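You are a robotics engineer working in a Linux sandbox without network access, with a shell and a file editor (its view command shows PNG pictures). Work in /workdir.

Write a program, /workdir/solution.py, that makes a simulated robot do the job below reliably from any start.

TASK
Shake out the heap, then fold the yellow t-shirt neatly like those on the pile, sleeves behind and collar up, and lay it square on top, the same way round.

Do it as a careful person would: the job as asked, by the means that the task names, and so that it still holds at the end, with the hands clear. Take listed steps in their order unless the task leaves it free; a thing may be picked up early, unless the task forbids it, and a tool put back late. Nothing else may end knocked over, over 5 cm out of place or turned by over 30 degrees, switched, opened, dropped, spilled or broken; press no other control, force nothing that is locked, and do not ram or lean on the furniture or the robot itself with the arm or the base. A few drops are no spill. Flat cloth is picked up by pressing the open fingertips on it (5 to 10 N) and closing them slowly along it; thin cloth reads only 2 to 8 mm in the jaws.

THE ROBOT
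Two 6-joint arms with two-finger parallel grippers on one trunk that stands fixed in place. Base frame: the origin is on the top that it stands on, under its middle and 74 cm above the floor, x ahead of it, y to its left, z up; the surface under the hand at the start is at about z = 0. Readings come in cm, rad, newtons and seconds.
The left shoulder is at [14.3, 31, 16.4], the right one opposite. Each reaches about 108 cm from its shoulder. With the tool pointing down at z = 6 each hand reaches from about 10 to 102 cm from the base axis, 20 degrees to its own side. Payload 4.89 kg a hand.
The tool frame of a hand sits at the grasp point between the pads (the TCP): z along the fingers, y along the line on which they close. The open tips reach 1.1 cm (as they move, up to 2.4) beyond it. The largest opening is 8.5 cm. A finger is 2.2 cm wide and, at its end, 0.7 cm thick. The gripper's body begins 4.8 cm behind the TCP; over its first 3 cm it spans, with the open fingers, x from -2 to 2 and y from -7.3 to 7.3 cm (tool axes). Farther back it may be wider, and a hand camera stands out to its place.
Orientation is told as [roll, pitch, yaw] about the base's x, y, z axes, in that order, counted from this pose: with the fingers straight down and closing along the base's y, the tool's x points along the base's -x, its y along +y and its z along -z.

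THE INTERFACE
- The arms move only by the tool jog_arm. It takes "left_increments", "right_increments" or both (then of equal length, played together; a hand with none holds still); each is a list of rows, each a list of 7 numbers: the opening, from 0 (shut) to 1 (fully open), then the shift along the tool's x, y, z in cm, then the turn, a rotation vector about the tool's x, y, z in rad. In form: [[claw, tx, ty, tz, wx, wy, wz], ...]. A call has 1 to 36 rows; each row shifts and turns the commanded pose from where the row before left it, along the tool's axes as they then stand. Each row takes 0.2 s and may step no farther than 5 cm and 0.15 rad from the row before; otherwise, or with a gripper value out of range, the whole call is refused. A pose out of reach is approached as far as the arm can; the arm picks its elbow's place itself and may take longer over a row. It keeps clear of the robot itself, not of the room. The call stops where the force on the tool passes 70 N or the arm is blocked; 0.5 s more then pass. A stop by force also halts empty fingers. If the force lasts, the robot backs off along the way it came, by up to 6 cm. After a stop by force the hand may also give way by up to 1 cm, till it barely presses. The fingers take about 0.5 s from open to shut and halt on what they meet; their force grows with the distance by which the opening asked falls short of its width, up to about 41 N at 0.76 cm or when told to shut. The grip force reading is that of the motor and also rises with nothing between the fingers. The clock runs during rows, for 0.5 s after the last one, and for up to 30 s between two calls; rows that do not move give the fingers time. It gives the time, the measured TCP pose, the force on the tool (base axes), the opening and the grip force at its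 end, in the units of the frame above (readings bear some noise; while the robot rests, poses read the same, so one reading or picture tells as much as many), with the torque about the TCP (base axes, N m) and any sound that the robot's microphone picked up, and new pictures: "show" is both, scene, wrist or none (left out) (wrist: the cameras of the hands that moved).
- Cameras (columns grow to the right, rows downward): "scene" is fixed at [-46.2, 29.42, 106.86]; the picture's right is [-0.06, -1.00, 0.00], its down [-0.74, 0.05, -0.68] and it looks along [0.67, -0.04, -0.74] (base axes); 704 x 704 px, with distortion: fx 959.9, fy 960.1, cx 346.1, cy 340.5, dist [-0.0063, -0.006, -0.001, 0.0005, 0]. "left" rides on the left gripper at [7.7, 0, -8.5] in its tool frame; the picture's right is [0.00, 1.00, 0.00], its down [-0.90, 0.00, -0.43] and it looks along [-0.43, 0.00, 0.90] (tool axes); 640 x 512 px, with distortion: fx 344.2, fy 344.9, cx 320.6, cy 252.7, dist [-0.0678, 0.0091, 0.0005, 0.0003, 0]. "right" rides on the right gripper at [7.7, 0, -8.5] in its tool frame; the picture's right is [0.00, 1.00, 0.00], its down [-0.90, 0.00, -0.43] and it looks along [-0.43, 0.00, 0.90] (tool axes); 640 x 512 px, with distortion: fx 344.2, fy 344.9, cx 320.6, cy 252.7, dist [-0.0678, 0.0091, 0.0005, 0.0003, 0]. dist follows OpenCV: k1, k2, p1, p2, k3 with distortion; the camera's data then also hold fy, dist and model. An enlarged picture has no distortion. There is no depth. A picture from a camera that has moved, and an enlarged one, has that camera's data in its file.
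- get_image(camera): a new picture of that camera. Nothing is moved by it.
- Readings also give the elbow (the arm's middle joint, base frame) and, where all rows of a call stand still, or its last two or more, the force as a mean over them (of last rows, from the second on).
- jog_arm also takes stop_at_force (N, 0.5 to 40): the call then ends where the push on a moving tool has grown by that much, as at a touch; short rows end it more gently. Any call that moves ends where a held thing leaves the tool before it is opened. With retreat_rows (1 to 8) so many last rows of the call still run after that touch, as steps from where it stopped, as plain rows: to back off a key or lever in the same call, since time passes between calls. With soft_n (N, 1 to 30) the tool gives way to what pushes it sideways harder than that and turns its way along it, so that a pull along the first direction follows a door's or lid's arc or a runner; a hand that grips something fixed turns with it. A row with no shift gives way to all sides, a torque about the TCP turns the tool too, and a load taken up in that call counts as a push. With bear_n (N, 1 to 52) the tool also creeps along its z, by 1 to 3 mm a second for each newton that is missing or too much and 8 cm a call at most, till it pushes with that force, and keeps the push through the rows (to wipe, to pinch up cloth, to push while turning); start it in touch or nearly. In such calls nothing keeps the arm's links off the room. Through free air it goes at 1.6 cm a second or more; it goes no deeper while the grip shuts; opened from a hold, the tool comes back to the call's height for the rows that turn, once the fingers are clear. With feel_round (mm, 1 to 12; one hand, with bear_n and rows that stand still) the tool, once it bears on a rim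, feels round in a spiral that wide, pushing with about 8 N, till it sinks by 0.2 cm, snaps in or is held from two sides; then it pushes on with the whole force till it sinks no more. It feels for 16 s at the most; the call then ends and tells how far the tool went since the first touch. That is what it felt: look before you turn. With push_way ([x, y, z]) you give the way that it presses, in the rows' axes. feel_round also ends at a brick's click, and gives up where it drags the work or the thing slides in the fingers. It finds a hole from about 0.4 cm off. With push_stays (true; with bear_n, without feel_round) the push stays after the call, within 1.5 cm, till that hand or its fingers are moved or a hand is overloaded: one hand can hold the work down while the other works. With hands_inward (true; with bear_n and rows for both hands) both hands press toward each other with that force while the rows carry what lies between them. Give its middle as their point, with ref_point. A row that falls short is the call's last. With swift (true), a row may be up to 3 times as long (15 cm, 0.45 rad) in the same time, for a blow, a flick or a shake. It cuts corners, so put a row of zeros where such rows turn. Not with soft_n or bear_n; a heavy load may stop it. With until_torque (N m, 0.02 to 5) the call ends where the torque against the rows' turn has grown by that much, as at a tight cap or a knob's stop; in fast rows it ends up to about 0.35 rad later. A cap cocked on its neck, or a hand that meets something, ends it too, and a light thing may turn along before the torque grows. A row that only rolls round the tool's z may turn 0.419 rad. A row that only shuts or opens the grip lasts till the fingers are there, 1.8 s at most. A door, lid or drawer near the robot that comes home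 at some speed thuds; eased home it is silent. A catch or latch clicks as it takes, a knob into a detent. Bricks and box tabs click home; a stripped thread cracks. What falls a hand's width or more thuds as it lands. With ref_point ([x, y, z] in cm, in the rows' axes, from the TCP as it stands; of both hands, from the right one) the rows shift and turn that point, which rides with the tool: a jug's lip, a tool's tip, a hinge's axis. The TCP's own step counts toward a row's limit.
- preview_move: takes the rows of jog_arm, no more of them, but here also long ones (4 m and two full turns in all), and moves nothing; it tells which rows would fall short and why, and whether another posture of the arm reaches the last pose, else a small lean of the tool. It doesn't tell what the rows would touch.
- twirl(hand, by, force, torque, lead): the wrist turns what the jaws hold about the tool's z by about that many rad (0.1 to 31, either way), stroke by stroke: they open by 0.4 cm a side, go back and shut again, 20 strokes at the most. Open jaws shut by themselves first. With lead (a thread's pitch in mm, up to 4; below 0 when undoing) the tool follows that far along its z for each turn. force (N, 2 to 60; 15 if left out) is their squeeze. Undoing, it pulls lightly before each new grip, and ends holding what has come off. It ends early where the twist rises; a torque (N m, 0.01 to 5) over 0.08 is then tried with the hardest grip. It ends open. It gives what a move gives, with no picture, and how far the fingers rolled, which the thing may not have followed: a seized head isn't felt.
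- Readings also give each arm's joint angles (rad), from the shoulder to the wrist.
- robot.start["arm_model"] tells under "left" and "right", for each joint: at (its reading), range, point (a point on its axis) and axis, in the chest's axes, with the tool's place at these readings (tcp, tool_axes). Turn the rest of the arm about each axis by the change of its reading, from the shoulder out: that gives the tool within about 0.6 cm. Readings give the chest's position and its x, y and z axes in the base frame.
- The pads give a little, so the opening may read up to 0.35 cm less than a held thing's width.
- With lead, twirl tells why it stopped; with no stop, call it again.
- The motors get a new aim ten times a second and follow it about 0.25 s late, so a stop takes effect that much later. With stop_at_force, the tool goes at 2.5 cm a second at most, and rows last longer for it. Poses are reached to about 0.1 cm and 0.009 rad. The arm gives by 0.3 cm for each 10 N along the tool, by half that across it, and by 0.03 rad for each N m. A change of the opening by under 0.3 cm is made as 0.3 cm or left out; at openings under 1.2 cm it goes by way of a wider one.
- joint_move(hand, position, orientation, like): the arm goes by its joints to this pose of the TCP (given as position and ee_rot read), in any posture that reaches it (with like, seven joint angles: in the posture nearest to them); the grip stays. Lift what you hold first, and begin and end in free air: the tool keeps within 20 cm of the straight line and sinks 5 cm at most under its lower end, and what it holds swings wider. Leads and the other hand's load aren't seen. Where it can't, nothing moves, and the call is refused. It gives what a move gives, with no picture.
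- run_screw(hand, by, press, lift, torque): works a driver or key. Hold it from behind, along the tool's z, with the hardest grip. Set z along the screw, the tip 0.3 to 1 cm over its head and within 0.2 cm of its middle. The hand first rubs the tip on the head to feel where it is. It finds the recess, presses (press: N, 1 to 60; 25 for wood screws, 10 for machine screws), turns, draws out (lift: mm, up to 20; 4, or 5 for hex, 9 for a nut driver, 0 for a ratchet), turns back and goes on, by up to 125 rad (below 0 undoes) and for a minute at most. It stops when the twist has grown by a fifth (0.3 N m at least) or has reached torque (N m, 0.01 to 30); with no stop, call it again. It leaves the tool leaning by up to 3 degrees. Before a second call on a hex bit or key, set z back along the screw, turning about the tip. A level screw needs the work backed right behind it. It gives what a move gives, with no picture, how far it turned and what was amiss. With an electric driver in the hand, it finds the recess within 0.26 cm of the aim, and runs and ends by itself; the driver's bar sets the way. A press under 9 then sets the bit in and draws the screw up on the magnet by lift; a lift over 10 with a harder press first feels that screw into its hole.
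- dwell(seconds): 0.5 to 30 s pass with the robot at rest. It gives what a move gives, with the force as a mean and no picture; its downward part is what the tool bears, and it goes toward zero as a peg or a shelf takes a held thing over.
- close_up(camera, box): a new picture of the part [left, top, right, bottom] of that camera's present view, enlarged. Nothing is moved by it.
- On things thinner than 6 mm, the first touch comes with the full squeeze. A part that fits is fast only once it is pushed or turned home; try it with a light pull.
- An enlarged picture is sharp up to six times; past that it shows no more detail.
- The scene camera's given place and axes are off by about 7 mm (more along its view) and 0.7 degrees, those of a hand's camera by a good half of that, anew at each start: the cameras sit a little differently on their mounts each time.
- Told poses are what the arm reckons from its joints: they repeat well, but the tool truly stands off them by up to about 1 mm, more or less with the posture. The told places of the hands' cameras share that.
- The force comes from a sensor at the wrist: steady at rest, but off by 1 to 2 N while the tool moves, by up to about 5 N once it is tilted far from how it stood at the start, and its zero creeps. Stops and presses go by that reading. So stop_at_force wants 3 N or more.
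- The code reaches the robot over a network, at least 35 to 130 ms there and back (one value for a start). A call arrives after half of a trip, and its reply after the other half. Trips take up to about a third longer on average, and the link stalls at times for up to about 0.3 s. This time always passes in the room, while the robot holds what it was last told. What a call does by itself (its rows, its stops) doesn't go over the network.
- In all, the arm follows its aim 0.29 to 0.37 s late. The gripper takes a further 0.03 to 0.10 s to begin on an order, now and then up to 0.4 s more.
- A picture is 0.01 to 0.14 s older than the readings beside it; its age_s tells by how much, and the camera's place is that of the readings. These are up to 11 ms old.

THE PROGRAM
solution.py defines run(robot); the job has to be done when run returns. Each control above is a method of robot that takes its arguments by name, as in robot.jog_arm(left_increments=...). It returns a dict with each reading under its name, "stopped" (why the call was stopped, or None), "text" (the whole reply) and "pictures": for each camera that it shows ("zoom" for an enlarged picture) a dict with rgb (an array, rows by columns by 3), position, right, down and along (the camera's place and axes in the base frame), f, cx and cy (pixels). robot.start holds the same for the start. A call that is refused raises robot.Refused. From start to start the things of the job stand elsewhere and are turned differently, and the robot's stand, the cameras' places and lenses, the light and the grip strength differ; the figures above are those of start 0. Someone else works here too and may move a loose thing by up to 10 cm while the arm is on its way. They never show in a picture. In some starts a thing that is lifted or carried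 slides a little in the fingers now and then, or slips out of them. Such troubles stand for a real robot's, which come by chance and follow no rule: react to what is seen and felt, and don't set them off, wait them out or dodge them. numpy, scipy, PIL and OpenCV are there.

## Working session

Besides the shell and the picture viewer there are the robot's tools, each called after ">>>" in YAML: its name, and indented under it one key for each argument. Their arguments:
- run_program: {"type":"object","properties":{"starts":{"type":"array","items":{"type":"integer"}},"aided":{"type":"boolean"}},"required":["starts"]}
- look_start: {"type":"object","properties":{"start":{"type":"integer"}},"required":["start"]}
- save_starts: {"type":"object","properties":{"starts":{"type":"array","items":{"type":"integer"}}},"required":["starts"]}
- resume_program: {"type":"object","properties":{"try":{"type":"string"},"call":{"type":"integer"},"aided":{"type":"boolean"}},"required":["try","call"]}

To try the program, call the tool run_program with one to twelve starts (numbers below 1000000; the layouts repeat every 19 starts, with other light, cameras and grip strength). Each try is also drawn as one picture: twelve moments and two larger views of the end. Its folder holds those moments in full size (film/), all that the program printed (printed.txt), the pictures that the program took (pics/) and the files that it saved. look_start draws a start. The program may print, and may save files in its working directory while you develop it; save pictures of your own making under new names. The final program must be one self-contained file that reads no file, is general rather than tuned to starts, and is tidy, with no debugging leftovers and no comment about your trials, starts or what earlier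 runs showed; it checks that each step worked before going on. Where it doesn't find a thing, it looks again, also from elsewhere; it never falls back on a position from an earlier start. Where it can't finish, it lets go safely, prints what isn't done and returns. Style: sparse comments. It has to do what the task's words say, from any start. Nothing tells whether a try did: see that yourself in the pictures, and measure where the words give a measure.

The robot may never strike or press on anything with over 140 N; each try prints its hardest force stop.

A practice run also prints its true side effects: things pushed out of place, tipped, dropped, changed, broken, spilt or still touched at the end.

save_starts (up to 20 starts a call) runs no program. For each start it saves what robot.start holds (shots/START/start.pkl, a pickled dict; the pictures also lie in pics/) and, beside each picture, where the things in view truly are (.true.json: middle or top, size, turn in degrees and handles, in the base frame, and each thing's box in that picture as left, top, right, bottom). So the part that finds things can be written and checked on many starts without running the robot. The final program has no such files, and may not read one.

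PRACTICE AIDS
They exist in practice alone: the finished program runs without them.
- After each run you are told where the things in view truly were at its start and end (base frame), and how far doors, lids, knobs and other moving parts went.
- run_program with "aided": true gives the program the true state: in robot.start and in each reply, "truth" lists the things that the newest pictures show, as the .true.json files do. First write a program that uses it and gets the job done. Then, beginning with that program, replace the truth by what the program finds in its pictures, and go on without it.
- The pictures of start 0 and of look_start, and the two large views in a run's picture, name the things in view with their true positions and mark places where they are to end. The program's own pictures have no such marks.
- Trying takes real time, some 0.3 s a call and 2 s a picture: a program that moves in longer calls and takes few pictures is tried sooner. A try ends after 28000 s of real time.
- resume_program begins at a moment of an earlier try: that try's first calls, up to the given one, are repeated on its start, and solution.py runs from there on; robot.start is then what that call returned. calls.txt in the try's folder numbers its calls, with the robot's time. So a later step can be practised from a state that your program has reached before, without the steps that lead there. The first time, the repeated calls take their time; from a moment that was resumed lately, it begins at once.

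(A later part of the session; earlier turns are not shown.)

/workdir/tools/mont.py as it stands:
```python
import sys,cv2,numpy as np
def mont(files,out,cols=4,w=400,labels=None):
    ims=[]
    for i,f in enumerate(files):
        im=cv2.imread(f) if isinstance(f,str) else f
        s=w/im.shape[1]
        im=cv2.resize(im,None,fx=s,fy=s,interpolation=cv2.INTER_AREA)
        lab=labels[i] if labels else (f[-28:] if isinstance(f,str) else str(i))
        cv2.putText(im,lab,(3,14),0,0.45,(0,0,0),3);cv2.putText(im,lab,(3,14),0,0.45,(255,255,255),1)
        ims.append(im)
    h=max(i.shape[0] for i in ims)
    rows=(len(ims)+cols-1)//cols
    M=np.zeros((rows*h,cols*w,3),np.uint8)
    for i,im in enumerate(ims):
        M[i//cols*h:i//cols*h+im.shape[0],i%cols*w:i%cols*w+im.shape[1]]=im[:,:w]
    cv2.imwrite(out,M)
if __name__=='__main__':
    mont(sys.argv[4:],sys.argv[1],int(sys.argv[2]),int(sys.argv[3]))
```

```bash
cd /workdir; ls; ls runs; wc -l src/*; cat src/a_motion.py
```

```text
__pycache__
pics
runs
shots
solution.py
src
start0
tools
view
002_start14
003_start14
004_start14
005_start10
005_start12
005_start14
006_start1
006_start10
006_start11
006_start13
006_start14
006_start17
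006_start6
006_start8
  255 src/a_motion.py
   75 src/b_see.py
  113 src/base.py
   51 src/dbg.py
   14 src/e1.py
   24 src/e2.py
   39 src/e3.py
   68 src/e4.py
   20 src/e5.py
   29 src/ex.py
  688 total
"""Shakes out a heaped t-shirt, folds it and lays it on the pile. Lengths in cm, base frame."""
import cv2
import numpy as np
from scipy import ndimage
from scipy.optimize import least_squares
from scipy.spatial import cKDTree
from scipy.spatial.transform import Rotation

HANDS = ("left", "right")
OTHER = {"left": "right", "right": "left"}
UP = np.array([0.0, 0.0, 1.0])
DOWN = np.diag([-1.0, 1.0, -1.0])
FULL_OPENING = 8.5


class Trouble(Exception):
    pass


def vec(*values):
    return np.array(values, float)


def at(xy, z):
    return vec(xy[0], xy[1], z)


def unit(v):
    return np.asarray(v, float) / max(np.linalg.norm(v), 1e-9)


def perp(v):
    return vec(-v[1], v[0])


def heading(v):
    return float(np.degrees(np.arctan2(v[1], v[0])))


def direction(degrees):
    return vec(np.cos(np.radians(degrees)), np.sin(np.radians(degrees)))


def wrap(degrees, period=360.0):
    return (degrees + period / 2) % period - period / 2


def spin(axis, angle):
    return cv2.Rodrigues(np.asarray(axis, float) * angle)[0]


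def rotvec(R):
    return Rotation.from_matrix(R).as_rotvec()


def tool(yaw=0.0, lean=0.0, roll=0.0):
    """Tool axes: fingers down, leaning by `lean` degrees towards the heading `yaw`, closing across it."""
    return Rotation.from_euler("xyz", [roll, -lean, yaw], degrees=True).as_matrix() @ DOWN


def tipped(R, way, degrees):
    """The same tool with its fingers swung towards the level direction `way`."""
    return spin(np.cross(-UP, at(unit(way), 0)), np.radians(degrees)) @ R


def blend(a, b, t):
    return a[0] + (b[0] - a[0]) * t, spin(rotvec(b[1] @ a[1].T), t) @ a[1], b[2]


def tip_reach(opening):
    """How far the fingertips stand beyond the TCP."""
    return np.sqrt(5.7 ** 2 - (opening / 2 - 0.6) ** 2) - 3.3


# ---------------------------------------------------------------- arm model

class Arm:
    JOINTS = [0, 1, 3, 4, 5, 6]
    # base, shoulder, upper arm, elbow, forearm, three wrist links, palm, camera, sensor box, fingers
    RADII = vec(7.2, 6.2, 5.4, 6.0, 4.2, 4.2, 4.2, 4.2, 2.2, 2.2, 2.0, 1.0)

    def __init__(self, model, chest):
        self.zero = np.array(model["at"])[self.JOINTS]
        self.limits = np.array(model["range"])[self.JOINTS]
        self.points = np.array(model["point"])[self.JOINTS] + chest
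        self.axes = np.array([unit(a) for a in np.array(model["axis"])[self.JOINTS]])
        self.tcp = np.array(model["tcp"]) + chest
        self.tool = Rotation.from_matrix(np.array(model["tool_axes"]).T).as_matrix()
        self.base = self.points[0, :2]

    def forward(self, q):
        R, t, points, axes = np.eye(3), np.zeros(3), np.zeros((6, 3)), np.zeros((6, 3))
        for i in range(6):
            points[i], axes[i] = R @ self.points[i] + t, R @ self.axes[i]
            turn = spin(axes[i], q[i] - self.zero[i])
            R, t = turn @ R, turn @ (t - points[i]) + points[i]
        return R @ self.tcp + t, R @ self.tool, points, axes

    def inverse(self, p, R, q):
        for _ in range(25):
            x, Q, points, axes = self.forward(q)
            miss = np.r_[p - x, 20 * cv2.Rodrigues(R @ Q.T)[0].ravel()]
            if miss @ miss < 0.01:
                break
            J = np.r_[np.cross(axes, x - points).T, 20 * axes.T]
            step = J.T @ np.linalg.solve(J @ J.T + np.eye(6), miss)
            q = np.clip(q + step * min(1, 0.4 / np.abs(step).max()), *self.limits.T)
        return q, np.linalg.norm(miss)

    def links(self, q, claw):
        x, R, P, _ = self.forward(q)
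        X, Y, Z = R.T
        inward = unit(P[1] - P[0])
        elbow = P[2] + 13.1 * inward
        palm = 3.6 + 1.6 * claw
        return np.array([(P[0] - 16 * UP, P[0] + UP), (P[0], P[1] + 1.5 * inward), (P[1], elbow),
                         (elbow + 1.5 * inward, P[2]), (P[2], P[3]), (P[3] - 1.8 * inward, P[4]),
                         (P[4] - 1.8 * unit(P[5] - P[4]), P[5]), (P[5] - 1.8 * Z, x - 14 * Z),
                         (x - 7 * Z - palm * Y, x - 7 * Z + palm * Y),
                         (x - 12 * Z + 3 * X, x - 10.5 * Z + 9.5 * X),
                         (x - 9.5 * Z - 4.5 * X, x - 13 * Z - 4.5 * X),
                         (x - 4.3 * claw * Y, x + 4.3 * claw * Y)])


MAST = np.array([[(0, 0, 0), (0, 0, 3)], [(-6, 0, 11), (6, 0, 11)], [(-2, 0, 10), (-16, 0, 70)]], float)
MAST_RADII = vec(5.5, 3.0, 2.5)


def gap(A, ra, B, rb):
    """Least distance between two sets of capsules."""
    P = (A[:, :1] + (A[:, 1:] - A[:, :1]) * np.linspace(0, 1, 9)[:, None])[:, :, None] - B[:, 0]
    d = B[:, 1] - B[:, 0]
    u = np.clip((P * d).sum(-1) / np.maximum((d * d).sum(-1), 1e-6), 0, 1)
    return (np.linalg.norm(P - u[..., None] * d, axis=-1) - ra[:, None, None] - rb).min()


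# ---------------------------------------------------------------- moving

class Hands:
    def __init__(self, robot):
        self.robot = robot
        self.now = robot.start
        if "arm_model" not in self.now:  #dbg
            self.now = dict(self.now, arm_model=pickle.load(open("/workdir/shots/14/start.pkl", "rb"))["arm_model"])  #dbg
        chest = vec(*self.now["chest position"])
        self.arms = {h: Arm(self.now["arm_model"][h], chest) for h in HANDS}
        self.claw = {h: float(np.clip(self.width(h) / FULL_OPENING, 0, 1)) for h in HANDS}
        self.walls = None

    def width(self, hand):
        return self.now[hand + "_width"]

    def force(self, hand):
        return vec(*self.now[hand + "_force"])

    def position(self, hand):
        return vec(*self.now[hand + "_position"])

    def axes(self, hand):
        return Rotation.from_euler("xyz", self.now[hand + "_ee_rot"]).as_matrix() @ DOWN

    def pose(self, hand):
        return self.position(hand), self.axes(hand), self.claw[hand]

    def joints(self, hand):
        return vec(*self.now[hand + "_joint angles"])[Arm.JOINTS]

    def room(self, links):
        """Clearance of one arm from the walls, the table, the mast and itself."""
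        r = Arm.RADII
        rails = np.array([[(self.walls[0] + 1, -90, 14), (self.walls[0] + 1, 90, 14)],
                          [(-50, self.walls[1] + 2.5, 14), (90, self.walls[1] + 2.5, 14)]])
        return min((self.walls + (-1, 1.5) - links[2:, :, :2] - r[2:, None, None]).min(),
                   gap(links[2:], r[2:], rails, vec(4, 4)),
                   (links[3:11, :, 2] - r[3:11, None]).min() + 1.5,
                   gap(links[2:], r[2:], MAST, MAST_RADII),
                   gap(links[6:], r[6:], links[:3], r[:3]),
                   gap(links[8:], r[8:], links[4:5], r[4:5]))

    def clearance(self, paths, start=None, alone=False, enough=-np.inf):
        """Least clearance while the hands follow `paths` together; well below zero when out of reach."""
        q = {h: self.joints(h) for h in HANDS} | (start or {})
        links = {h: self.arms[h].links(q[h], self.claw[h]) for h in HANDS}
        least = np.inf
        for i in range(max(map(len, paths.values()))):
            for h, path in paths.items():
                p, R, claw = path[min(i, len(path) - 1)]
                q[h], miss = self.arms[h].inverse(p, R, q[h])
                if miss > 0.4:
                    return -20 - miss
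                links[h] = self.arms[h].links(q[h], claw)
                slack = min((q[h] - self.arms[h].limits[:, 0]).min(), (self.arms[h].limits[:, 1] - q[h]).min())
                straight = min(q[h][2] - 0.15, abs(np.sin(q[h][4])) - 0.15)
                least = min(least, self.room(links[h]), 2 + 20 * min(slack, straight))
            if not alone:
                least = min(least, gap(links["left"], Arm.RADII, links["right"], Arm.RADII) - 1.5)
            if least < enough:
                break
        return least

    def trace(self, ways, step=4.8, turn=0.145, start=None):
        """Rows of poses through way points (position, axes, claw); what is left out stays as it was."""
        last = {h: self.pose(h) for h in ways} | (start or {})
        paths = {h: [] for h in ways}
        for i in range(max(map(len, ways.values()))):
            goal, rows = {}, 1
            for h, way in ways.items():
                given = (*way[i], None, None) if i < len(way) else (None,) * 3
                goal[h] = tuple(last[h][k] if given[k] is None else given[k] for k in range(3))
                rows = max(rows, np.linalg.norm(goal[h][0] - last[h][0]) / (step[i] if np.ndim(step) else step),
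                           np.linalg.norm(rotvec(goal[h][1] @ last[h][1].T)) / turn)
            rows = int(np.ceil(rows))
            for h in ways:
                paths[h] += [blend(last[h], goal[h], k / rows) for k in range(1, rows + 1)]
            last = goal
        return paths

    def play(self, paths, **options):
        rows = max(map(len, paths.values()))
        calls = int(np.ceil(rows / 35))
        for part in np.array_split(np.arange(rows), calls):
            increments = {}
            for h, path in paths.items():
                p, R, _ = self.pose(h)
                increments[h + "_increments"] = table = []
                for i in part:
                    target, axes, claw = path[min(i, len(path) - 1)]
                    shift, turn = R.T @ (target - p), rotvec(R.T @ axes)
                    most = 3 if options.get("swift") else 1
                    shift *= min(1, 4.99 * most / max(np.linalg.norm(shift), 1e-9))
                    turn *= min(1, 0.1495 * most / max(np.linalg.norm(turn), 1e-9))
                    table.append([float(v) for v in (claw, *shift, *turn)])
                    p, R = p + R @ shift, R @ spin(turn, 1)
                    self.claw[h] = claw
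            self.now = self.robot.jog_arm(**increments, **options)
            if self.now["stopped"]:
                print("stopped:", self.now["stopped"])  #dbg
                return False
        return True

    def go(self, ways, step=4.8, **options):
        paths = self.trace(ways, step)
        room = self.clearance(paths)
        if room < 1.0: print("  tight", round(room, 1), why(self, paths) if self.robot.__class__.__name__ == "Fake" else "")  #dbg
        if room < -3:
            raise Trouble("no clear way for the arms")
        return self.play(paths, **options)

    def picture(self, camera, box=None):
        if box is None:
            reply = self.robot.get_image(camera=camera)
        else:
            reply = self.robot.close_up(camera=camera, box=[int(v) for v in box])
        self.truth = reply.get("truth")  #dbg
        return reply["pictures"][camera if box is None else "zoom"]
```

```bash
cd /workdir; cat src/b_see.py src/dbg.py src/ex.py src/e4.py src/e5.py; cat tools/mk.sh
```

```text
# ---------------------------------------------------------------- seeing

def project(picture, points):
    d = np.asarray(points, float) - picture["position"]
    depth = np.maximum(d @ picture["along"], 1e-3)
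    x, y = np.clip(d @ picture["right"] / depth, -2, 2), np.clip(d @ picture["down"] / depth, -2, 2)
    if picture.get("dist") is not None:
        k1, k2, p1, p2, k3 = picture["dist"]
        r = x * x + y * y
        gain = 1 + r * (k1 + r * (k2 + r * k3))
        x, y = x * gain + 2 * p1 * x * y + p2 * (r + 2 * x * x), y * gain + p1 * (r + 2 * y * y) + 2 * p2 * x * y
    return np.stack([picture["cx"] + picture["f"] * x, picture["cy"] + picture.get("fy", picture["f"]) * y], -1)


def disk(radius):
    return cv2.getStructuringElement(cv2.MORPH_ELLIPSE, (2 * int(radius) + 1,) * 2)


def tidy(mask, operation, radius):
    return cv2.morphologyEx(mask.astype(np.uint8), operation, disk(radius)) > 0


def largest(mask):
    count, labels, stats, _ = cv2.connectedComponentsWithStats(mask.astype(np.uint8))
    return labels == 1 + np.argmax(stats[1:, cv2.CC_STAT_AREA]) if count > 1 else mask


class Plan:
    """A picture redrawn as a map of the level plane at height z; x runs up the map and y to its left."""
    SCALE = 6
    CORNER = vec(72, 85)
    SIZE = (80, 145)

    def __init__(self, picture, z, walls=None):
        self.picture, self.z, self.eye = picture, z, np.asarray(picture["position"])
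        rows, columns = np.indices((self.SIZE[0] * self.SCALE, self.SIZE[1] * self.SCALE))
        self.xy = self.place(np.stack([columns, rows], -1))
        uv = project(picture, np.dstack([self.xy, np.full(rows.shape, z)])).astype(np.float32)
        height, width = picture["rgb"].shape[:2]
        self.rgb = cv2.remap(np.ascontiguousarray(picture["rgb"]), uv[..., 0], uv[..., 1], cv2.INTER_LINEAR).astype(np.float32)
        self.seen = (uv[..., 0] > 1) & (uv[..., 0] < width - 2) & (uv[..., 1] > 1) & (uv[..., 1] < height - 2)
        self.table = self.seen & (self.xy[..., 0] > -4)
        if walls is not None:
            self.table &= (self.xy < walls + 2).all(-1)
        smooth = cv2.GaussianBlur(self.rgb, (0, 0), 0.8) + 4
        plain = self.table & (smooth.min(-1) > 0.55 * smooth.max(-1)) & (smooth[..., 1] > 70)
        self.colour = smooth / (np.median(smooth[plain], 0) if plain.sum() > 500 else vec(170, 155, 135))

    def place(self, pixels):
        return self.CORNER - np.asarray(pixels, float)[..., ::-1] / self.SCALE

    def pixel(self, xy):
        return ((self.CORNER - np.asarray(xy)) * self.SCALE)[..., ::-1]

    def sample(self, image, xy):
        return ndimage.map_coordinates(image.astype(np.float32), np.moveaxis(self.pixel(xy)[..., ::-1], -1, 0), order=1)

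    def area(self, mask):
        return mask.sum() / self.SCALE ** 2

    def outline(self, mask):
        contours, _ = cv2.findContours(mask.astype(np.uint8), cv2.RETR_EXTERNAL, cv2.CHAIN_APPROX_NONE)
        return self.place(max(contours, key=len)[:, 0])

    def yellow(self):
        red, green, blue = np.moveaxis(self.colour, -1, 0)
        return tidy(self.table & (blue < 0.55 * green) & (red < 1.6 * green) & (green > 0.14), cv2.MORPH_OPEN, 1)

    def cloth(self):
        yellow = self.yellow()
        near = largest(tidy(yellow, cv2.MORPH_CLOSE, self.SCALE))
        dark = (self.colour[..., 1] < 0.5) & tidy(yellow & near, cv2.MORPH_CLOSE, 3 * self.SCALE)
        return ndimage.binary_fill_holes(largest(tidy(yellow & near | dark, cv2.MORPH_CLOSE, 1)))


import pickle, time
T0 = time.time()
COUNT = [0]
def note(H, tag):
    L = H.now
    print(f"[{time.time()-T0:.0f}|{L['time_s']:.0f}] {tag}", *[f"{h[0]}{np.round(L[h+'_position'],1).tolist()} F{L[h+'_force']} w{L[h+'_width']}" for h in HANDS])
def tell(H):
    for t in H.truth or []:
        if t["name"].startswith("yellow"):
            print("    truth H", t["own_corners"][:2], "S", t["own_corners"][2:], "N", t["neck"], "open", t["lies_open"], "top", t["top_z"])
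            return t
def keep(H, plan, tag, mask=None, marks=(), lines=()):
    COUNT[0] += 1
    name = f"v{COUNT[0]:02d}_{tag}"
    pickle.dump(dict(plan.picture, truth=H.truth), open(name + ".pkl", "wb"))
    im = np.clip(plan.colour * 190, 0, 255).astype(np.uint8)[..., ::-1].copy()
    if mask is not None:
        cv2.drawContours(im, cv2.findContours(mask.astype(np.uint8), cv2.RETR_LIST, cv2.CHAIN_APPROX_NONE)[0], -1, (0, 160, 0), 1)
    for l in lines:
        cv2.polylines(im, [plan.pixel(l).round().astype(np.int32)], True, (255, 0, 255), 1)
    for m in marks:
        cv2.circle(im, tuple(plan.pixel(np.asarray(m)[:2]).round().astype(int).tolist()), 4, (0, 0, 255), 2)
    for t in H.truth or []:
        if t["name"].startswith("yellow"):
            for s, p in zip("HHSSN", t["own_corners"] + [t["neck"]]):
                u = plan.pixel(np.array(p[:2])).round().astype(int)
                cv2.circle(im, tuple(u.tolist()), 2, (255, 0, 0), -1); cv2.putText(im, s, tuple((u + 3).tolist()), 0, 0.45, (255, 0, 0), 1)
    cv2.imwrite(name + ".png", im[20:430, 120:760])
def why(H, paths):
    q = {h: H.joints(h) for h in HANDS}; links = {h: H.arms[h].links(q[h], H.claw[h]) for h in HANDS}
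    N = "base sh up el fore w1 w2 w3 palm cam box tips".split(); r = Arm.RADII; best = (99,)
    rails = np.array([[(H.walls[0] + 1, -90, 14), (H.walls[0] + 1, 90, 14)], [(-50, H.walls[1] + 2.5, 14), (90, H.walls[1] + 2.5, 14)]])
    for i in range(max(map(len, paths.values()))):
        for h, path in paths.items():
            p, R, c = path[min(i, len(path) - 1)]
            q[h], miss = H.arms[h].inverse(p, R, q[h]); L = links[h] = H.arms[h].links(q[h], c); w = (h, i, p.round(0).tolist())
            if miss > 0.4: return ("reach", w, q[h].round(2))
            lim = H.arms[h].limits
            best = min(best, (2 + 20 * min((q[h] - lim[:, 0]).min(), (lim[:, 1] - q[h]).min(), q[h][2] - .15, abs(np.sin(q[h][4])) - .15), "joint", str(q[h].round(2)), w))
            for k in range(2, 12):
                best = min(best, ((H.walls + (-1, 1.5) - L[k, :, :2] - r[k]).min(), "wall", N[k], w), (gap(L[k:k+1], r[k:k+1], rails, vec(4, 4)), "rail", N[k], w), (gap(L[k:k+1], r[k:k+1], MAST, MAST_RADII), "mast", N[k], w))
                if 3 <= k < 11: best = min(best, ((L[k, :, 2] - r[k]).min() + 1.5, "table", N[k], w))
                if k >= 6: best = min(best, (gap(L[k:k+1], r[k:k+1], L[:3], r[:3]), "own", N[k], w))
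                if k >= 8: best = min(best, (gap(L[k:k+1], r[k:k+1], L[4:5], r[4:5]), "ownfore", N[k], w))
        for a in range(12):
            if gap(links["left"][a:a+1], r[a:a+1], links["right"], r) - 1.5 < best[0]:
                for b in range(12):
                    best = min(best, (gap(links["left"][a:a+1], r[a:a+1], links["right"][b:b+1], r[b:b+1]) - 1.5, "arms", N[a] + "-" + N[b], w))
    return best[1:]


def pinch(H, grips, opening=4.5, force=7, rows=6):
    c = opening / FULL_OPENING
    H.go({h: [(at(p, tip_reach(opening) + z), R, c)] for h, (p, R, z) in grips.items()}, step=3.5)
    t = H.now["time_s"]
    seq = [1] * 4 + list(np.linspace(1, 0, rows + 1)[1:]) + [0, 0]
    H.play({h: [(H.position(h) + H.axes(h)[:, 0] * 0.06 * (i % 2), H.axes(h), c * k) for i, k in enumerate(seq)] for h in grips}, bear_n=force)
    note(H, "pinched in %.1f" % (H.now["time_s"] - t))

def shake(H, hands, d, n=2):
    H.play({h: [(H.position(h) + d * k, H.axes(h), 0) for k in [1, 0] * n + [0]] for h in hands}, swift=True)

def view(H, h, tag):
    P = Plan(H.picture(h), 1.0, H.walls); m = P.cloth()
    keep(H, P, tag, m); tell(H); print("    area", round(P.area(m)))
    return P, m

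def snap(H, cam, tag, box=None):
    COUNT[0] += 1
    p = H.picture(cam, box); name = f"v{COUNT[0]:02d}_{tag}"
    cv2.imwrite(name + ".png", p["rgb"][..., ::-1]); pickle.dump(p, open(name + ".pkl", "wb"))

PARK = {"left": (vec(32, 32, 58), tool(-20, 5), 1.0), "right": (vec(35, -30, 45), tool(0, -5), 1.0)}
LOOK = (vec(42, 17, 54), tool(0, -12), 1.0)
def look(H, tag, opening=0.4):
    H.play({h: [(*H.pose(h)[:2], max(opening, H.claw[h]))] for h in HANDS})
    H.go({"left": [(H.position("left") + 8 * UP,), (vec(38, 28, 30), tool(0, -12)), LOOK], "right": [(H.position("right") + 8 * UP,), (vec(38, -10, 30), tool(0, -5)), PARK["right"]]})
    return view(H, "left", tag)


def pinch(H, grips, opening=4.5, force=7):
    c = opening / FULL_OPENING
    H.go({h: [(at(p, tip_reach(opening) + z), R, c)] for h, (p, R, z) in grips.items()}, step=3.5)
    H.play({h: [(*H.pose(h)[:2], c * k) for k in (1, 1, 1, 1, 1, .75, .5, .25, 0, 0)] for h in grips}, bear_n=force)
    note(H, "pinched")

def shake(H, hands, d, n=2):
    H.play({h: [(H.position(h) + d * k, H.axes(h), 0) for k in [1, 0] * n + [0]] for h in hands}, swift=True)

def view(H, h, tag):
    P = Plan(H.picture(h), 1.0, H.walls); m = P.cloth()
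    keep(H, P, tag, m); tell(H); print("    area", round(P.area(m)))
    return P, m

def far_end(P, m, origin):
    o = P.outline(m)
    tip = o[np.argmax(np.linalg.norm(o - origin, axis=1))]
    pts = P.xy[m]
    inward = unit(pts[np.linalg.norm(pts - tip, axis=1) < 5].mean(0) - tip)
    return tip, inward

def run(robot):
    H = Hands(robot); H.walls = vec(66, 57)
    H.go({"left": [(vec(42, 20, 54), tool(0, -12))], "right": [(vec(38, -20, 35), tool(10))]})
    P, m = view(H, "left", "heap")
    c = P.xy[m].mean(0); c += (P.eye[:2] - c) * 0.08
    H.go({"left": [(vec(32, 32, 58), tool(-20, 5))]})
    H.go({"right": [(at(c, 18), tool(20), 0.7), (at(c, 9.5),)]})
    H.play({"right": [(*H.pose("right")[:2], 0)]}); note(H, "top")
    h = "right"
    ENDS = {"right": (vec(50, 22, 52), tool(60, 45), vec(51, -26, 3.5), tool(20, 0)), "left": (vec(50, -16, 52), tool(-55, 45), vec(51, 32, 3.5), tool(-20, 0))}
    PARK = {"left": (vec(32, 32, 58), tool(-20, 5), 1.0), "right": (vec(35, -30, 45), tool(0, -5), 1.0)}
    LOOK = {"left": (vec(52, 18, 40), tool(0, -15), 1.0), "right": (vec(52, -12, 40), tool(0, -15), 1.0)}
    for k in range(3):
        o = OTHER[h]; s = 1 if h == "left" else -1
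        top, Rt, end, Re = ENDS[h]
        if k: H.go({o: [(H.position(o) + 6 * UP, None, 0.6), PARK[o]], h: [(H.position(h),), (at(H.position(h), 25),)]})
        H.go({h: [(vec(46, 5, 35), tool(-30 * s, 10)), (vec(48, 3, 66), tool(-50 * s, 45))]}); note(H, "up")
        shake(H, [h], vec(0, 0, -12))
        H.go({h: [(top + [0, 0, 3], Rt), (end, Re)]}); note(H, "laid")
        H.go({o: [LOOK[o]]})
        P, m = view(H, o, "line")
        tip, inward = far_end(P, m, end[:2])
        g = tip + 2.5 * inward
        yaw = wrap(heading(inward) + 30 * -s, 180) + 30 * s
        yaw = wrap(heading(inward), 180)
        if o == "left" and yaw > 60: yaw -= 180
        if o == "right" and yaw < -60: yaw += 180
        print("   tip", tip.round(1), "L", np.linalg.norm(tip - end[:2]).round(1), "yaw", round(yaw))
        H.go({o: [(at(g, 12), tool(yaw), 0.53)]})
        pinch(H, {o: (g, tool(yaw), 1.0)})
        h = o
    D = np.linalg.norm(H.position("left") - H.position("right")) + 1
    def pair(x, z, lean=0, D=D):
        return {"left": (vec(x, 8 + D / 2, z), tool(-60, lean)), "right": (vec(x, 8 - D / 2, z), tool(60, lean))}
    H.go({h: [(at(H.position(h), 20),), pair(45, 50, 10)[h]] for h in HANDS}); note(H, "both up")
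    for k in range(3):
        H.go({h: [pair(45, 50, 10, D + 1.5 * k + 1.5)[h], (None,), (None,)] for h in HANDS}); note(H, "stretch")
        if H.force("right")[1] - H.force("left")[1] > 5: break
    D = np.linalg.norm(H.position("left") - H.position("right"))
    shake(H, HANDS, vec(0, 0, -10))
    H.picture("scene"); tell(H)
    H.go({h: [pair(28, 40, 0, D)[h] if 0 else (vec(30, 8 + (D / 2 if h == "left" else -D / 2), 38), tool(-30 if h == "left" else 30)), (vec(55, 12 + (D / 2 - 1) * (1 if h == "left" else -1), 3.5), tool(-30 if h == "left" else 30))] for h in HANDS}); note(H, "laid")
    H.play({h: [(*H.pose(h)[:2], 0.5)] for h in HANDS})
    H.go({"left": [(H.position("left") + 8 * UP,), (vec(42, 15, 54), tool(0, -12), 1.0)], "right": [(H.position("right") + 8 * UP,), PARK["right"]]})
    view(H, "left", "spread")

def run(robot):
    H = Hands(robot); H.walls = vec(64, 55.5)
    eL, nL = vec(46.7, 33.4), unit(vec(0.45, -0.9))
    eR, nR = vec(33.9, 18.3), unit(vec(0.98, -0.2))
    gL, gR = eL + 1.3 * nL, eR + 2.6 * nR
    RL = tipped(tool(heading(nL) - 90), direction(heading(nL) + 90), 15); RR = tool(heading(nR) + 90)
    H.go({"left": [(at(gL, 25), RL, 0.53), (at(gL, 10),)], "right": [(vec(35, 0, 25), tool(40), 0.53), (at(gR, 10), RR)]})
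    snap(H, "left", "pre"); snap(H, "right", "pre")
    pinch(H, {"left": (gL, RL, 0.9), "right": (gR, RR, 0.9)})
    snap(H, "left", "in"); snap(H, "right", "in")
    D = np.linalg.norm(gL - gR); print("D", D)
    def pair(x, z, lean, y=17):
        return {"left": (vec(x, y + D / 2, z), tipped(tool(-90), (1, 0), lean)), "right": (vec(x, y - D / 2, z), tipped(tool(90), (1, 0), lean))}
    H.go({h: [(at(H.position(h), 15),), pair(45, 52, 10)[h]] for h in HANDS}); note(H, "up")
    shake(H, HANDS, vec(0, 0, -8))
    snap(H, "scene", "hang"); tell(H)
    H.go({h: [pair(56, 46, 25)[h], pair(56, 41, 25)[h], pair(19, 3.5, -30)[h]] for h in HANDS}, step=4); note(H, "laid")
    snap(H, "scene", "laid")
    look(H, "flat")
#!/bin/bash
cd /workdir; cat "$@" > solution.py; python3 -m py_compile solution.py
```

>>> resume_program:
  try: "006_start14"
  call: 41
  aided: true

```text
start 14: the program ran to its end; ended at 133 s after 15 calls; force stops 0; side effects: none; picture: runs/007_start14/film.png
truly, at the start (base frame, cm): yellow t-shirt middle [30.5, 26.7, 3.5], its own corners (two of the hem, then the upper outer ends) [[22.4, 27.7, 0.2], [30.2, 29.0, 0.1], [31.4, 16.7, 0.1], [24.9, 34.4, 0.3]], the middle of its top edge [39.3, 20.8, 0.2], 17% lying open; folded blue t-shirt middle [14.9, -19.7, 5.2], turned -96.0 degrees; folded red t-shirt middle [15.0, -20.8, 3.1], turned -95.0 degrees
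truly, at the end (base frame, cm): yellow t-shirt middle [34.5, 16.8, 0.6], its own corners (two of the hem, then the upper outer ends) [[58.2, 29.1, 1.3], [59.7, 2.2, 1.9], [28.0, 6.4, 0.1], [26.9, 36.5, 1.3]], the middle of its top edge [13.9, 15.9, 0.2], 78% lying open
[929|116] pinched in 4.4 l[47.5, 32.2, 2.7] F[0.4, -2.3, 7.8] w0.41 r[36.6, 17.8, 2.6] F[1.0, 1.6, 6.0] w0.33
D 18.066046243779724
[993|120] up l[45.1, 26.0, 51.6] F[0.5, -0.4, -0.1] w0.37 r[45.2, 8.0, 51.6] F[-0.1, 0.2, -0.5] w0.33
    truth H [[50.2, 25.0, 8.4], [51.0, 3.8, 6.6]] S [[40.5, 6.6, 34.9], [41.4, 31.9, 36.8]] N [42.9, 15.8, 49.2] open 0.11 top 51.9
[1137|126] laid l[18.9, 25.9, 3.5] F[0.7, -0.2, 0.9] w0.33 r[18.9, 7.8, 3.4] F[1.4, 0.8, 0.0] w0.33
    truth H [[58.2, 29.1, 1.3], [59.7, 2.2, 1.9]] S [[28.0, 6.4, 0.1], [26.9, 36.5, 1.3]] N [13.9, 15.9, 0.2] open 0.78 top 3.5
    area 1350
```

```bash
cd /workdir; ls runs/007_start14 runs/007_start14/*/ | head -60; cat runs/007_start14/printed.txt; cat runs/007_start14/calls.txt | tail -18
```

```text
runs/007_start14:
calls.txt
film
film.png
pics
printed.txt
solution.py
v01_pre.pkl
v01_pre.png
v02_pre.pkl
v02_pre.png
v03_in.pkl
v03_in.png
v04_in.pkl
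v04_in.png
v05_hang.pkl
v05_hang.png
v06_laid.pkl
v06_laid.png
v07_flat.pkl
v07_flat.png

runs/007_start14/film/:
00_0s.png
01_14s.png
02_26s.png
03_32s.png
04_46s.png
05_61s.png
06_75s.png
07_86s.png
08_99s.png
09_110s.png
10_121s.png
11_133s.png

runs/007_start14/pics/:
057_left.json
057_left.png
060_left.json
060_left.png
061_right.json
061_right.png
065_left.json
065_left.png
066_right.json
066_right.png
069_scene.json
069_scene.png
071_scene.json
071_scene.png
074_left.json
074_left.png
[929|116] pinched in 4.4 l[47.5, 32.2, 2.7] F[0.4, -2.3, 7.8] w0.41 r[36.6, 17.8, 2.6] F[1.0, 1.6, 6.0] w0.33
D 18.066046243779724
[993|120] up l[45.1, 26.0, 51.6] F[0.5, -0.4, -0.1] w0.37 r[45.2, 8.0, 51.6] F[-0.1, 0.2, -0.5] w0.33
    truth H [[50.2, 25.0, 8.4], [51.0, 3.8, 6.6]] S [[40.5, 6.6, 34.9], [41.4, 31.9, 36.8]] N [42.9, 15.8, 49.2] open 0.11 top 51.9
[1137|126] laid l[18.9, 25.9, 3.5] F[0.7, -0.2, 0.9] w0.33 r[18.9, 7.8, 3.4] F[1.4, 0.8, 0.0] w0.33
    truth H [[58.2, 29.1, 1.3], [59.7, 2.2, 1.9]] S [[28.0, 6.4, 0.1], [26.9, 36.5, 1.3]] N [13.9, 15.9, 0.2] open 0.78 top 3.5
    area 1350
39 100.6 s jog_arm
40 104.0 s jog_arm
41 104.2 s get_image
42 110.0 s jog_arm
43 110.1 s get_image
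44 110.3 s get_image
45 111.5 s jog_arm
46 115.9 s jog_arm
47 116.1 s get_image
48 116.2 s get_image
49 119.5 s jog_arm
50 121.3 s jog_arm
51 121.4 s get_image
52 126.4 s jog_arm
53 126.5 s get_image
54 127.8 s jog_arm
55 132.7 s jog_arm
56 132.8 s get_image
```

View /workdir/runs/007_start14/film.png

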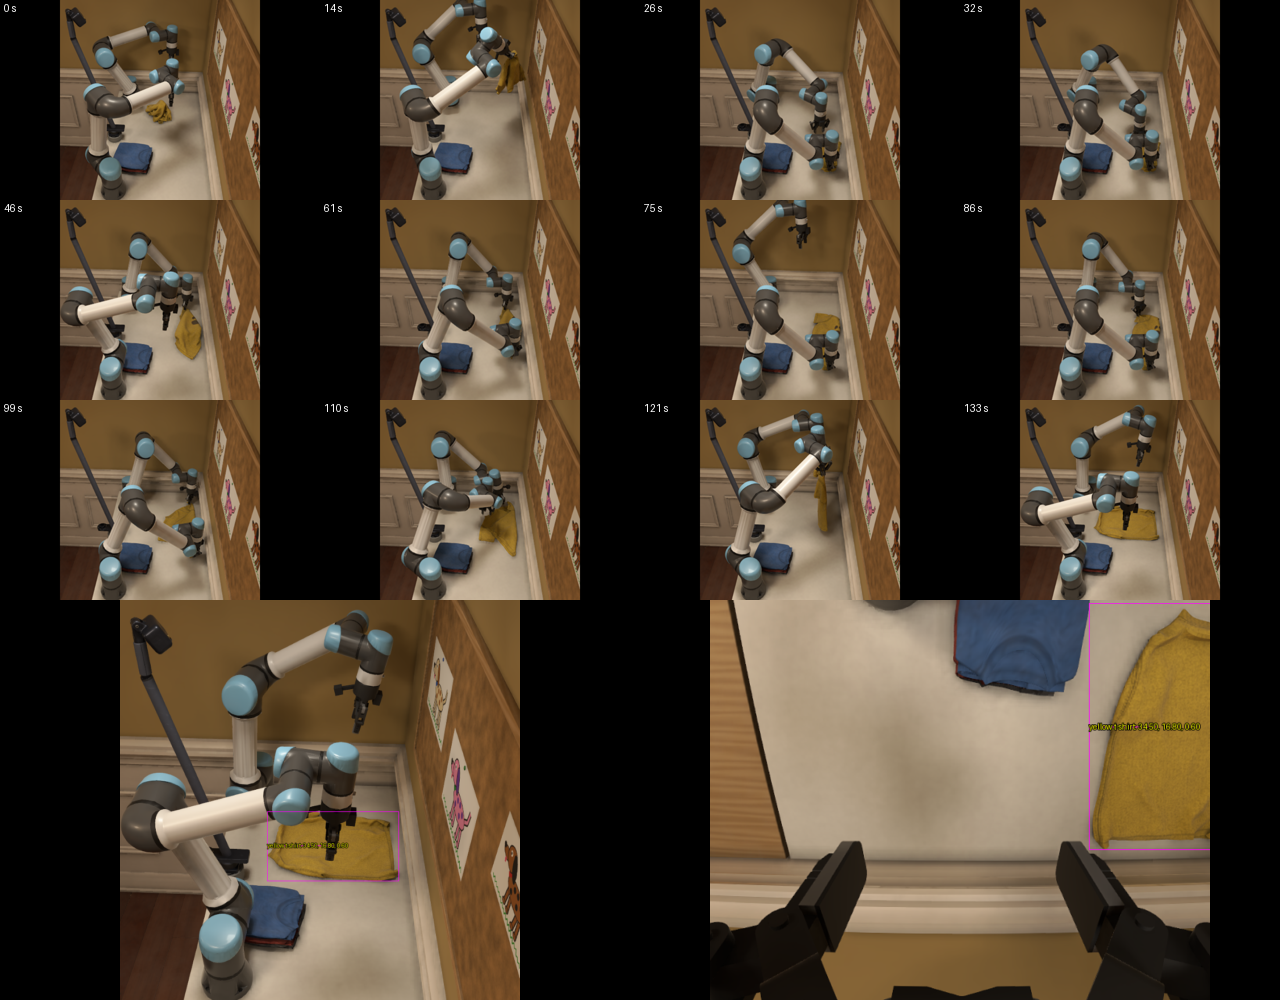

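```bash
cd /workdir; R=runs/007_start14; python3 tools/mont.py view/a.png 3 520 $R/v01_pre.png $R/v02_pre.png $R/v03_in.png $R/v04_in.png $R/v05_hang.png $R/v06_laid.png; python3 tools/mont.py view/b.png 2 800 $R/v07_flat.png $R/pics/074_left.png
```

```text
(no output)
```

View /workdir/view/a.png

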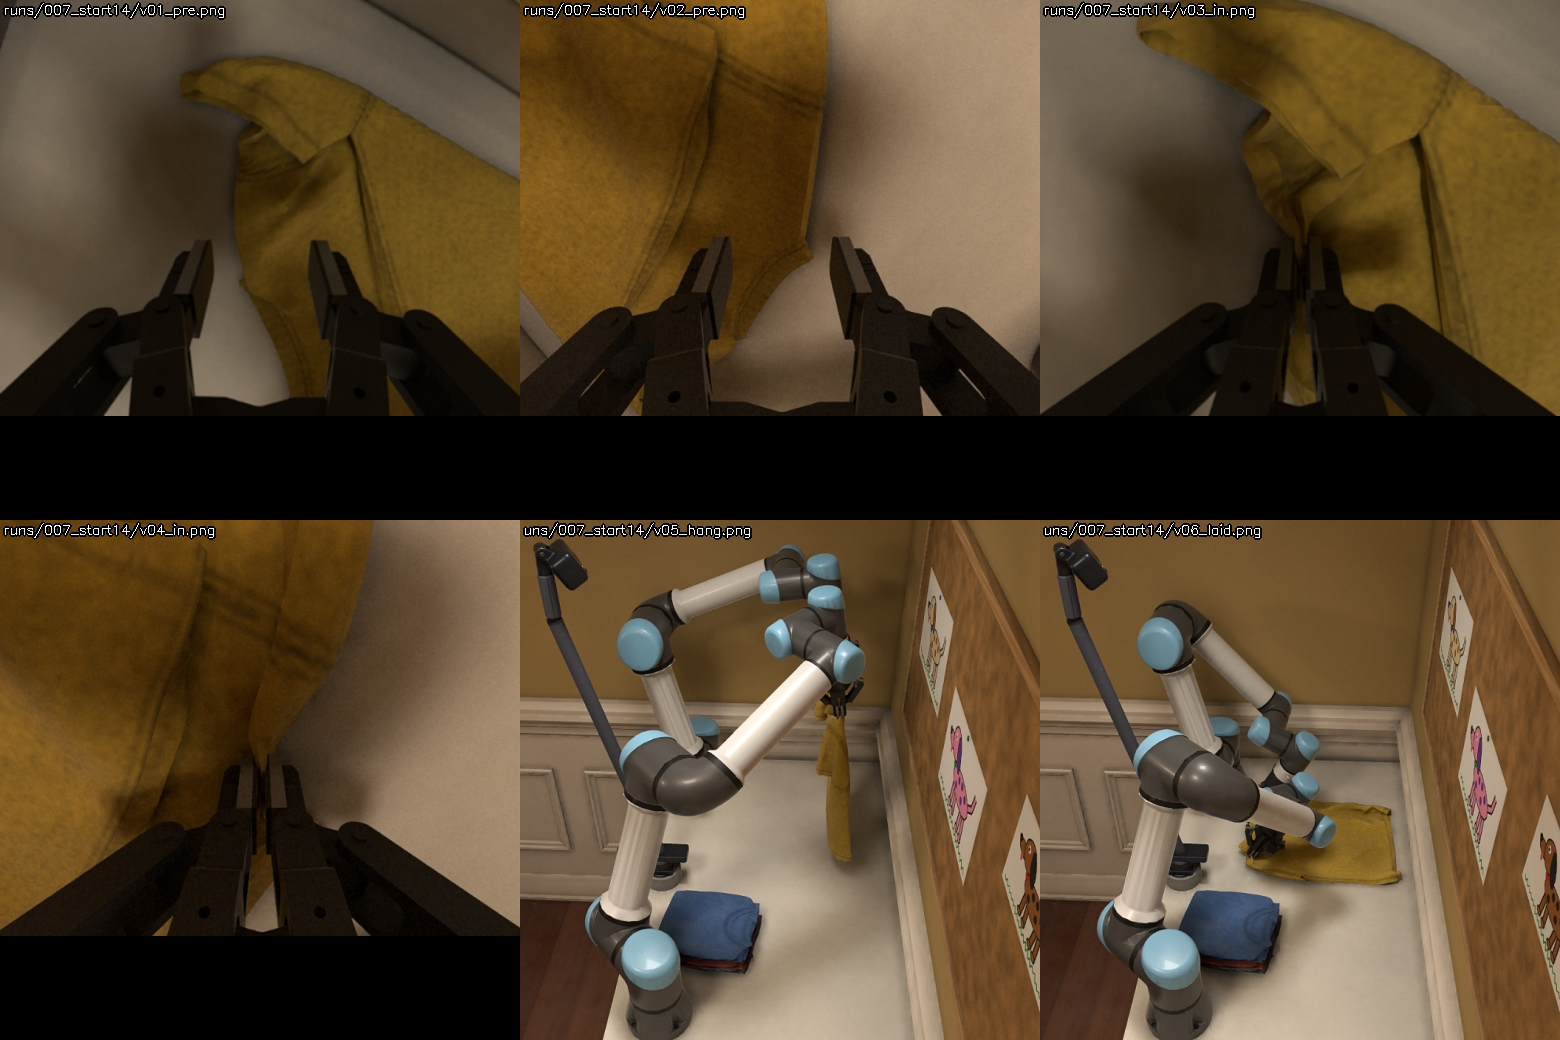

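View /workdir/view/b.png

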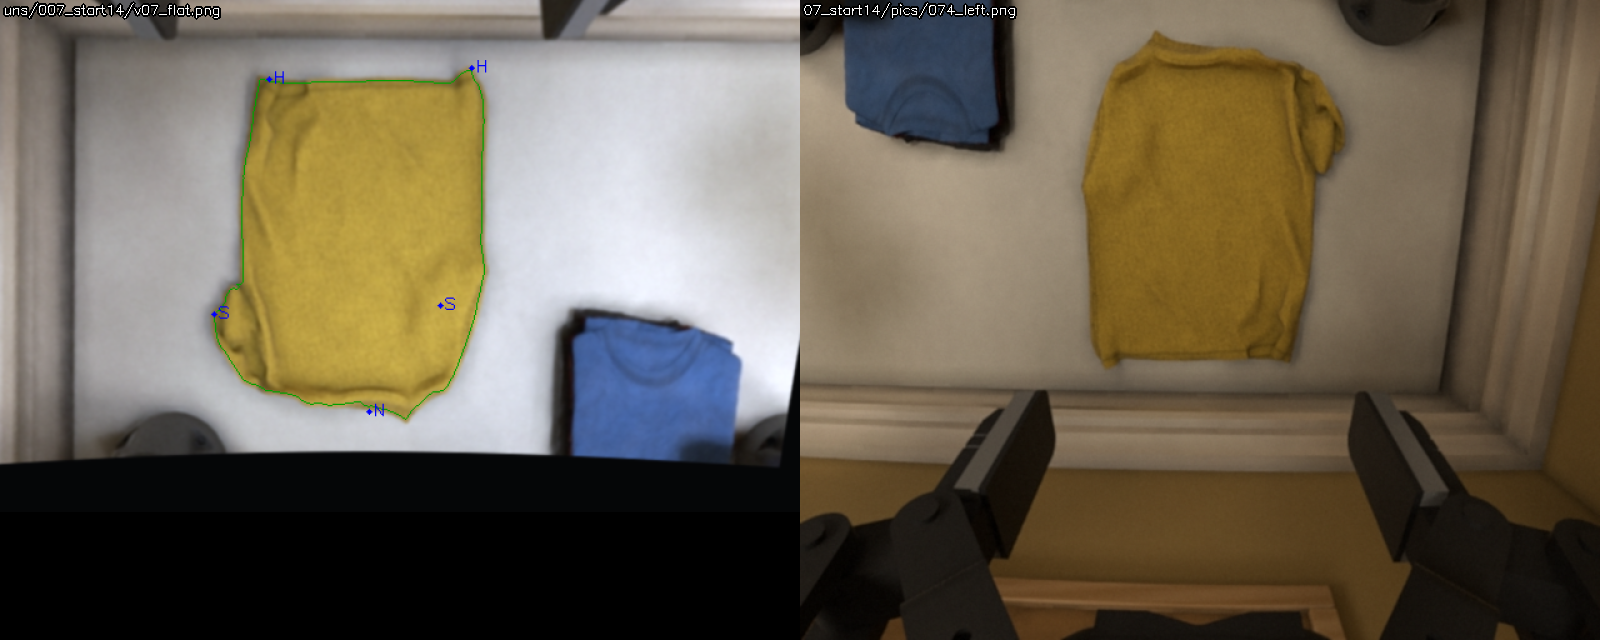

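```bash
cd /workdir; cat tools/geo.py; ls runs/006_start14
```

```text
import numpy as np, cv2, pickle, json
def project(p, X):
    d = np.asarray(X,float) - np.asarray(p["position"])
    z = d @ np.asarray(p["along"])
    z = np.where(z>1e-3,z,np.nan)
    x, y = d @ np.asarray(p["right"]) / z, d @ np.asarray(p["down"]) / z
    if p.get("dist") is not None:
        k1, k2, p1, p2, k3 = p["dist"]
        r = x*x + y*y
        g = 1 + k1*r + k2*r*r + k3*r**3
        x, y = x*g + 2*p1*x*y + p2*(r + 2*x*x), y*g + p1*(r + 2*y*y) + 2*p2*x*y
    return np.stack([p["cx"] + p["f"]*x, p["cy"] + p.get("fy", p["f"])*y], -1)
def ortho(p, x0=-15,x1=80,y0=-80,y1=90,res=4,z=0,grid=True):
    xs=x1-np.arange(int((x1-x0)*res))/res; ys=y1-np.arange(int((y1-y0)*res))/res
    X=np.stack(np.broadcast_arrays(xs[:,None],ys[None,:],float(z)),-1)
    uv=np.nan_to_num(project(p,X),nan=-1e4).astype(np.float32)
    im=cv2.remap(np.ascontiguousarray(p['rgb'][...,::-1]),uv[...,0],uv[...,1],cv2.INTER_LINEAR)
    return drawgrid(im,x0,x1,y0,y1,res) if grid else im
def drawgrid(im,x0,x1,y0,y1,res):
    im=im.copy()
    for x in range(int(np.ceil(x0/10))*10,int(x1),10):
        for y in range(int(np.ceil(y0/10))*10,int(y1),10):
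            cv2.drawMarker(im,(int((y1-y)*res),int((x1-x)*res)),(255,255,0),cv2.MARKER_CROSS,5)
        cv2.putText(im,str(x),(0,int((x1-x)*res)+4),0,0.35,(255,255,0))
    for y in range(int(np.ceil(y0/10))*10,int(y1),10):
        cv2.putText(im,str(y),(int((y1-y)*res)-8,im.shape[0]-3),0,0.35,(255,255,0))
    return im
def load(f):
    if f.endswith('.pkl'): return pickle.load(open(f,'rb'))
    p=json.load(open(f[:-4]+'.json')); p['rgb']=cv2.imread(f)[...,::-1].copy()
    for k in ('position','right','down','along'): p[k]=np.array(p[k])
    return p
calls.txt
film
film.png
pics
printed.txt
solution.py
v01_heap.pkl
v01_heap.png
v02_line.pkl
v02_line.png
v03_line.pkl
v03_line.png
v04_line.pkl
v04_line.png
v05_spread.pkl
v05_spread.png
```

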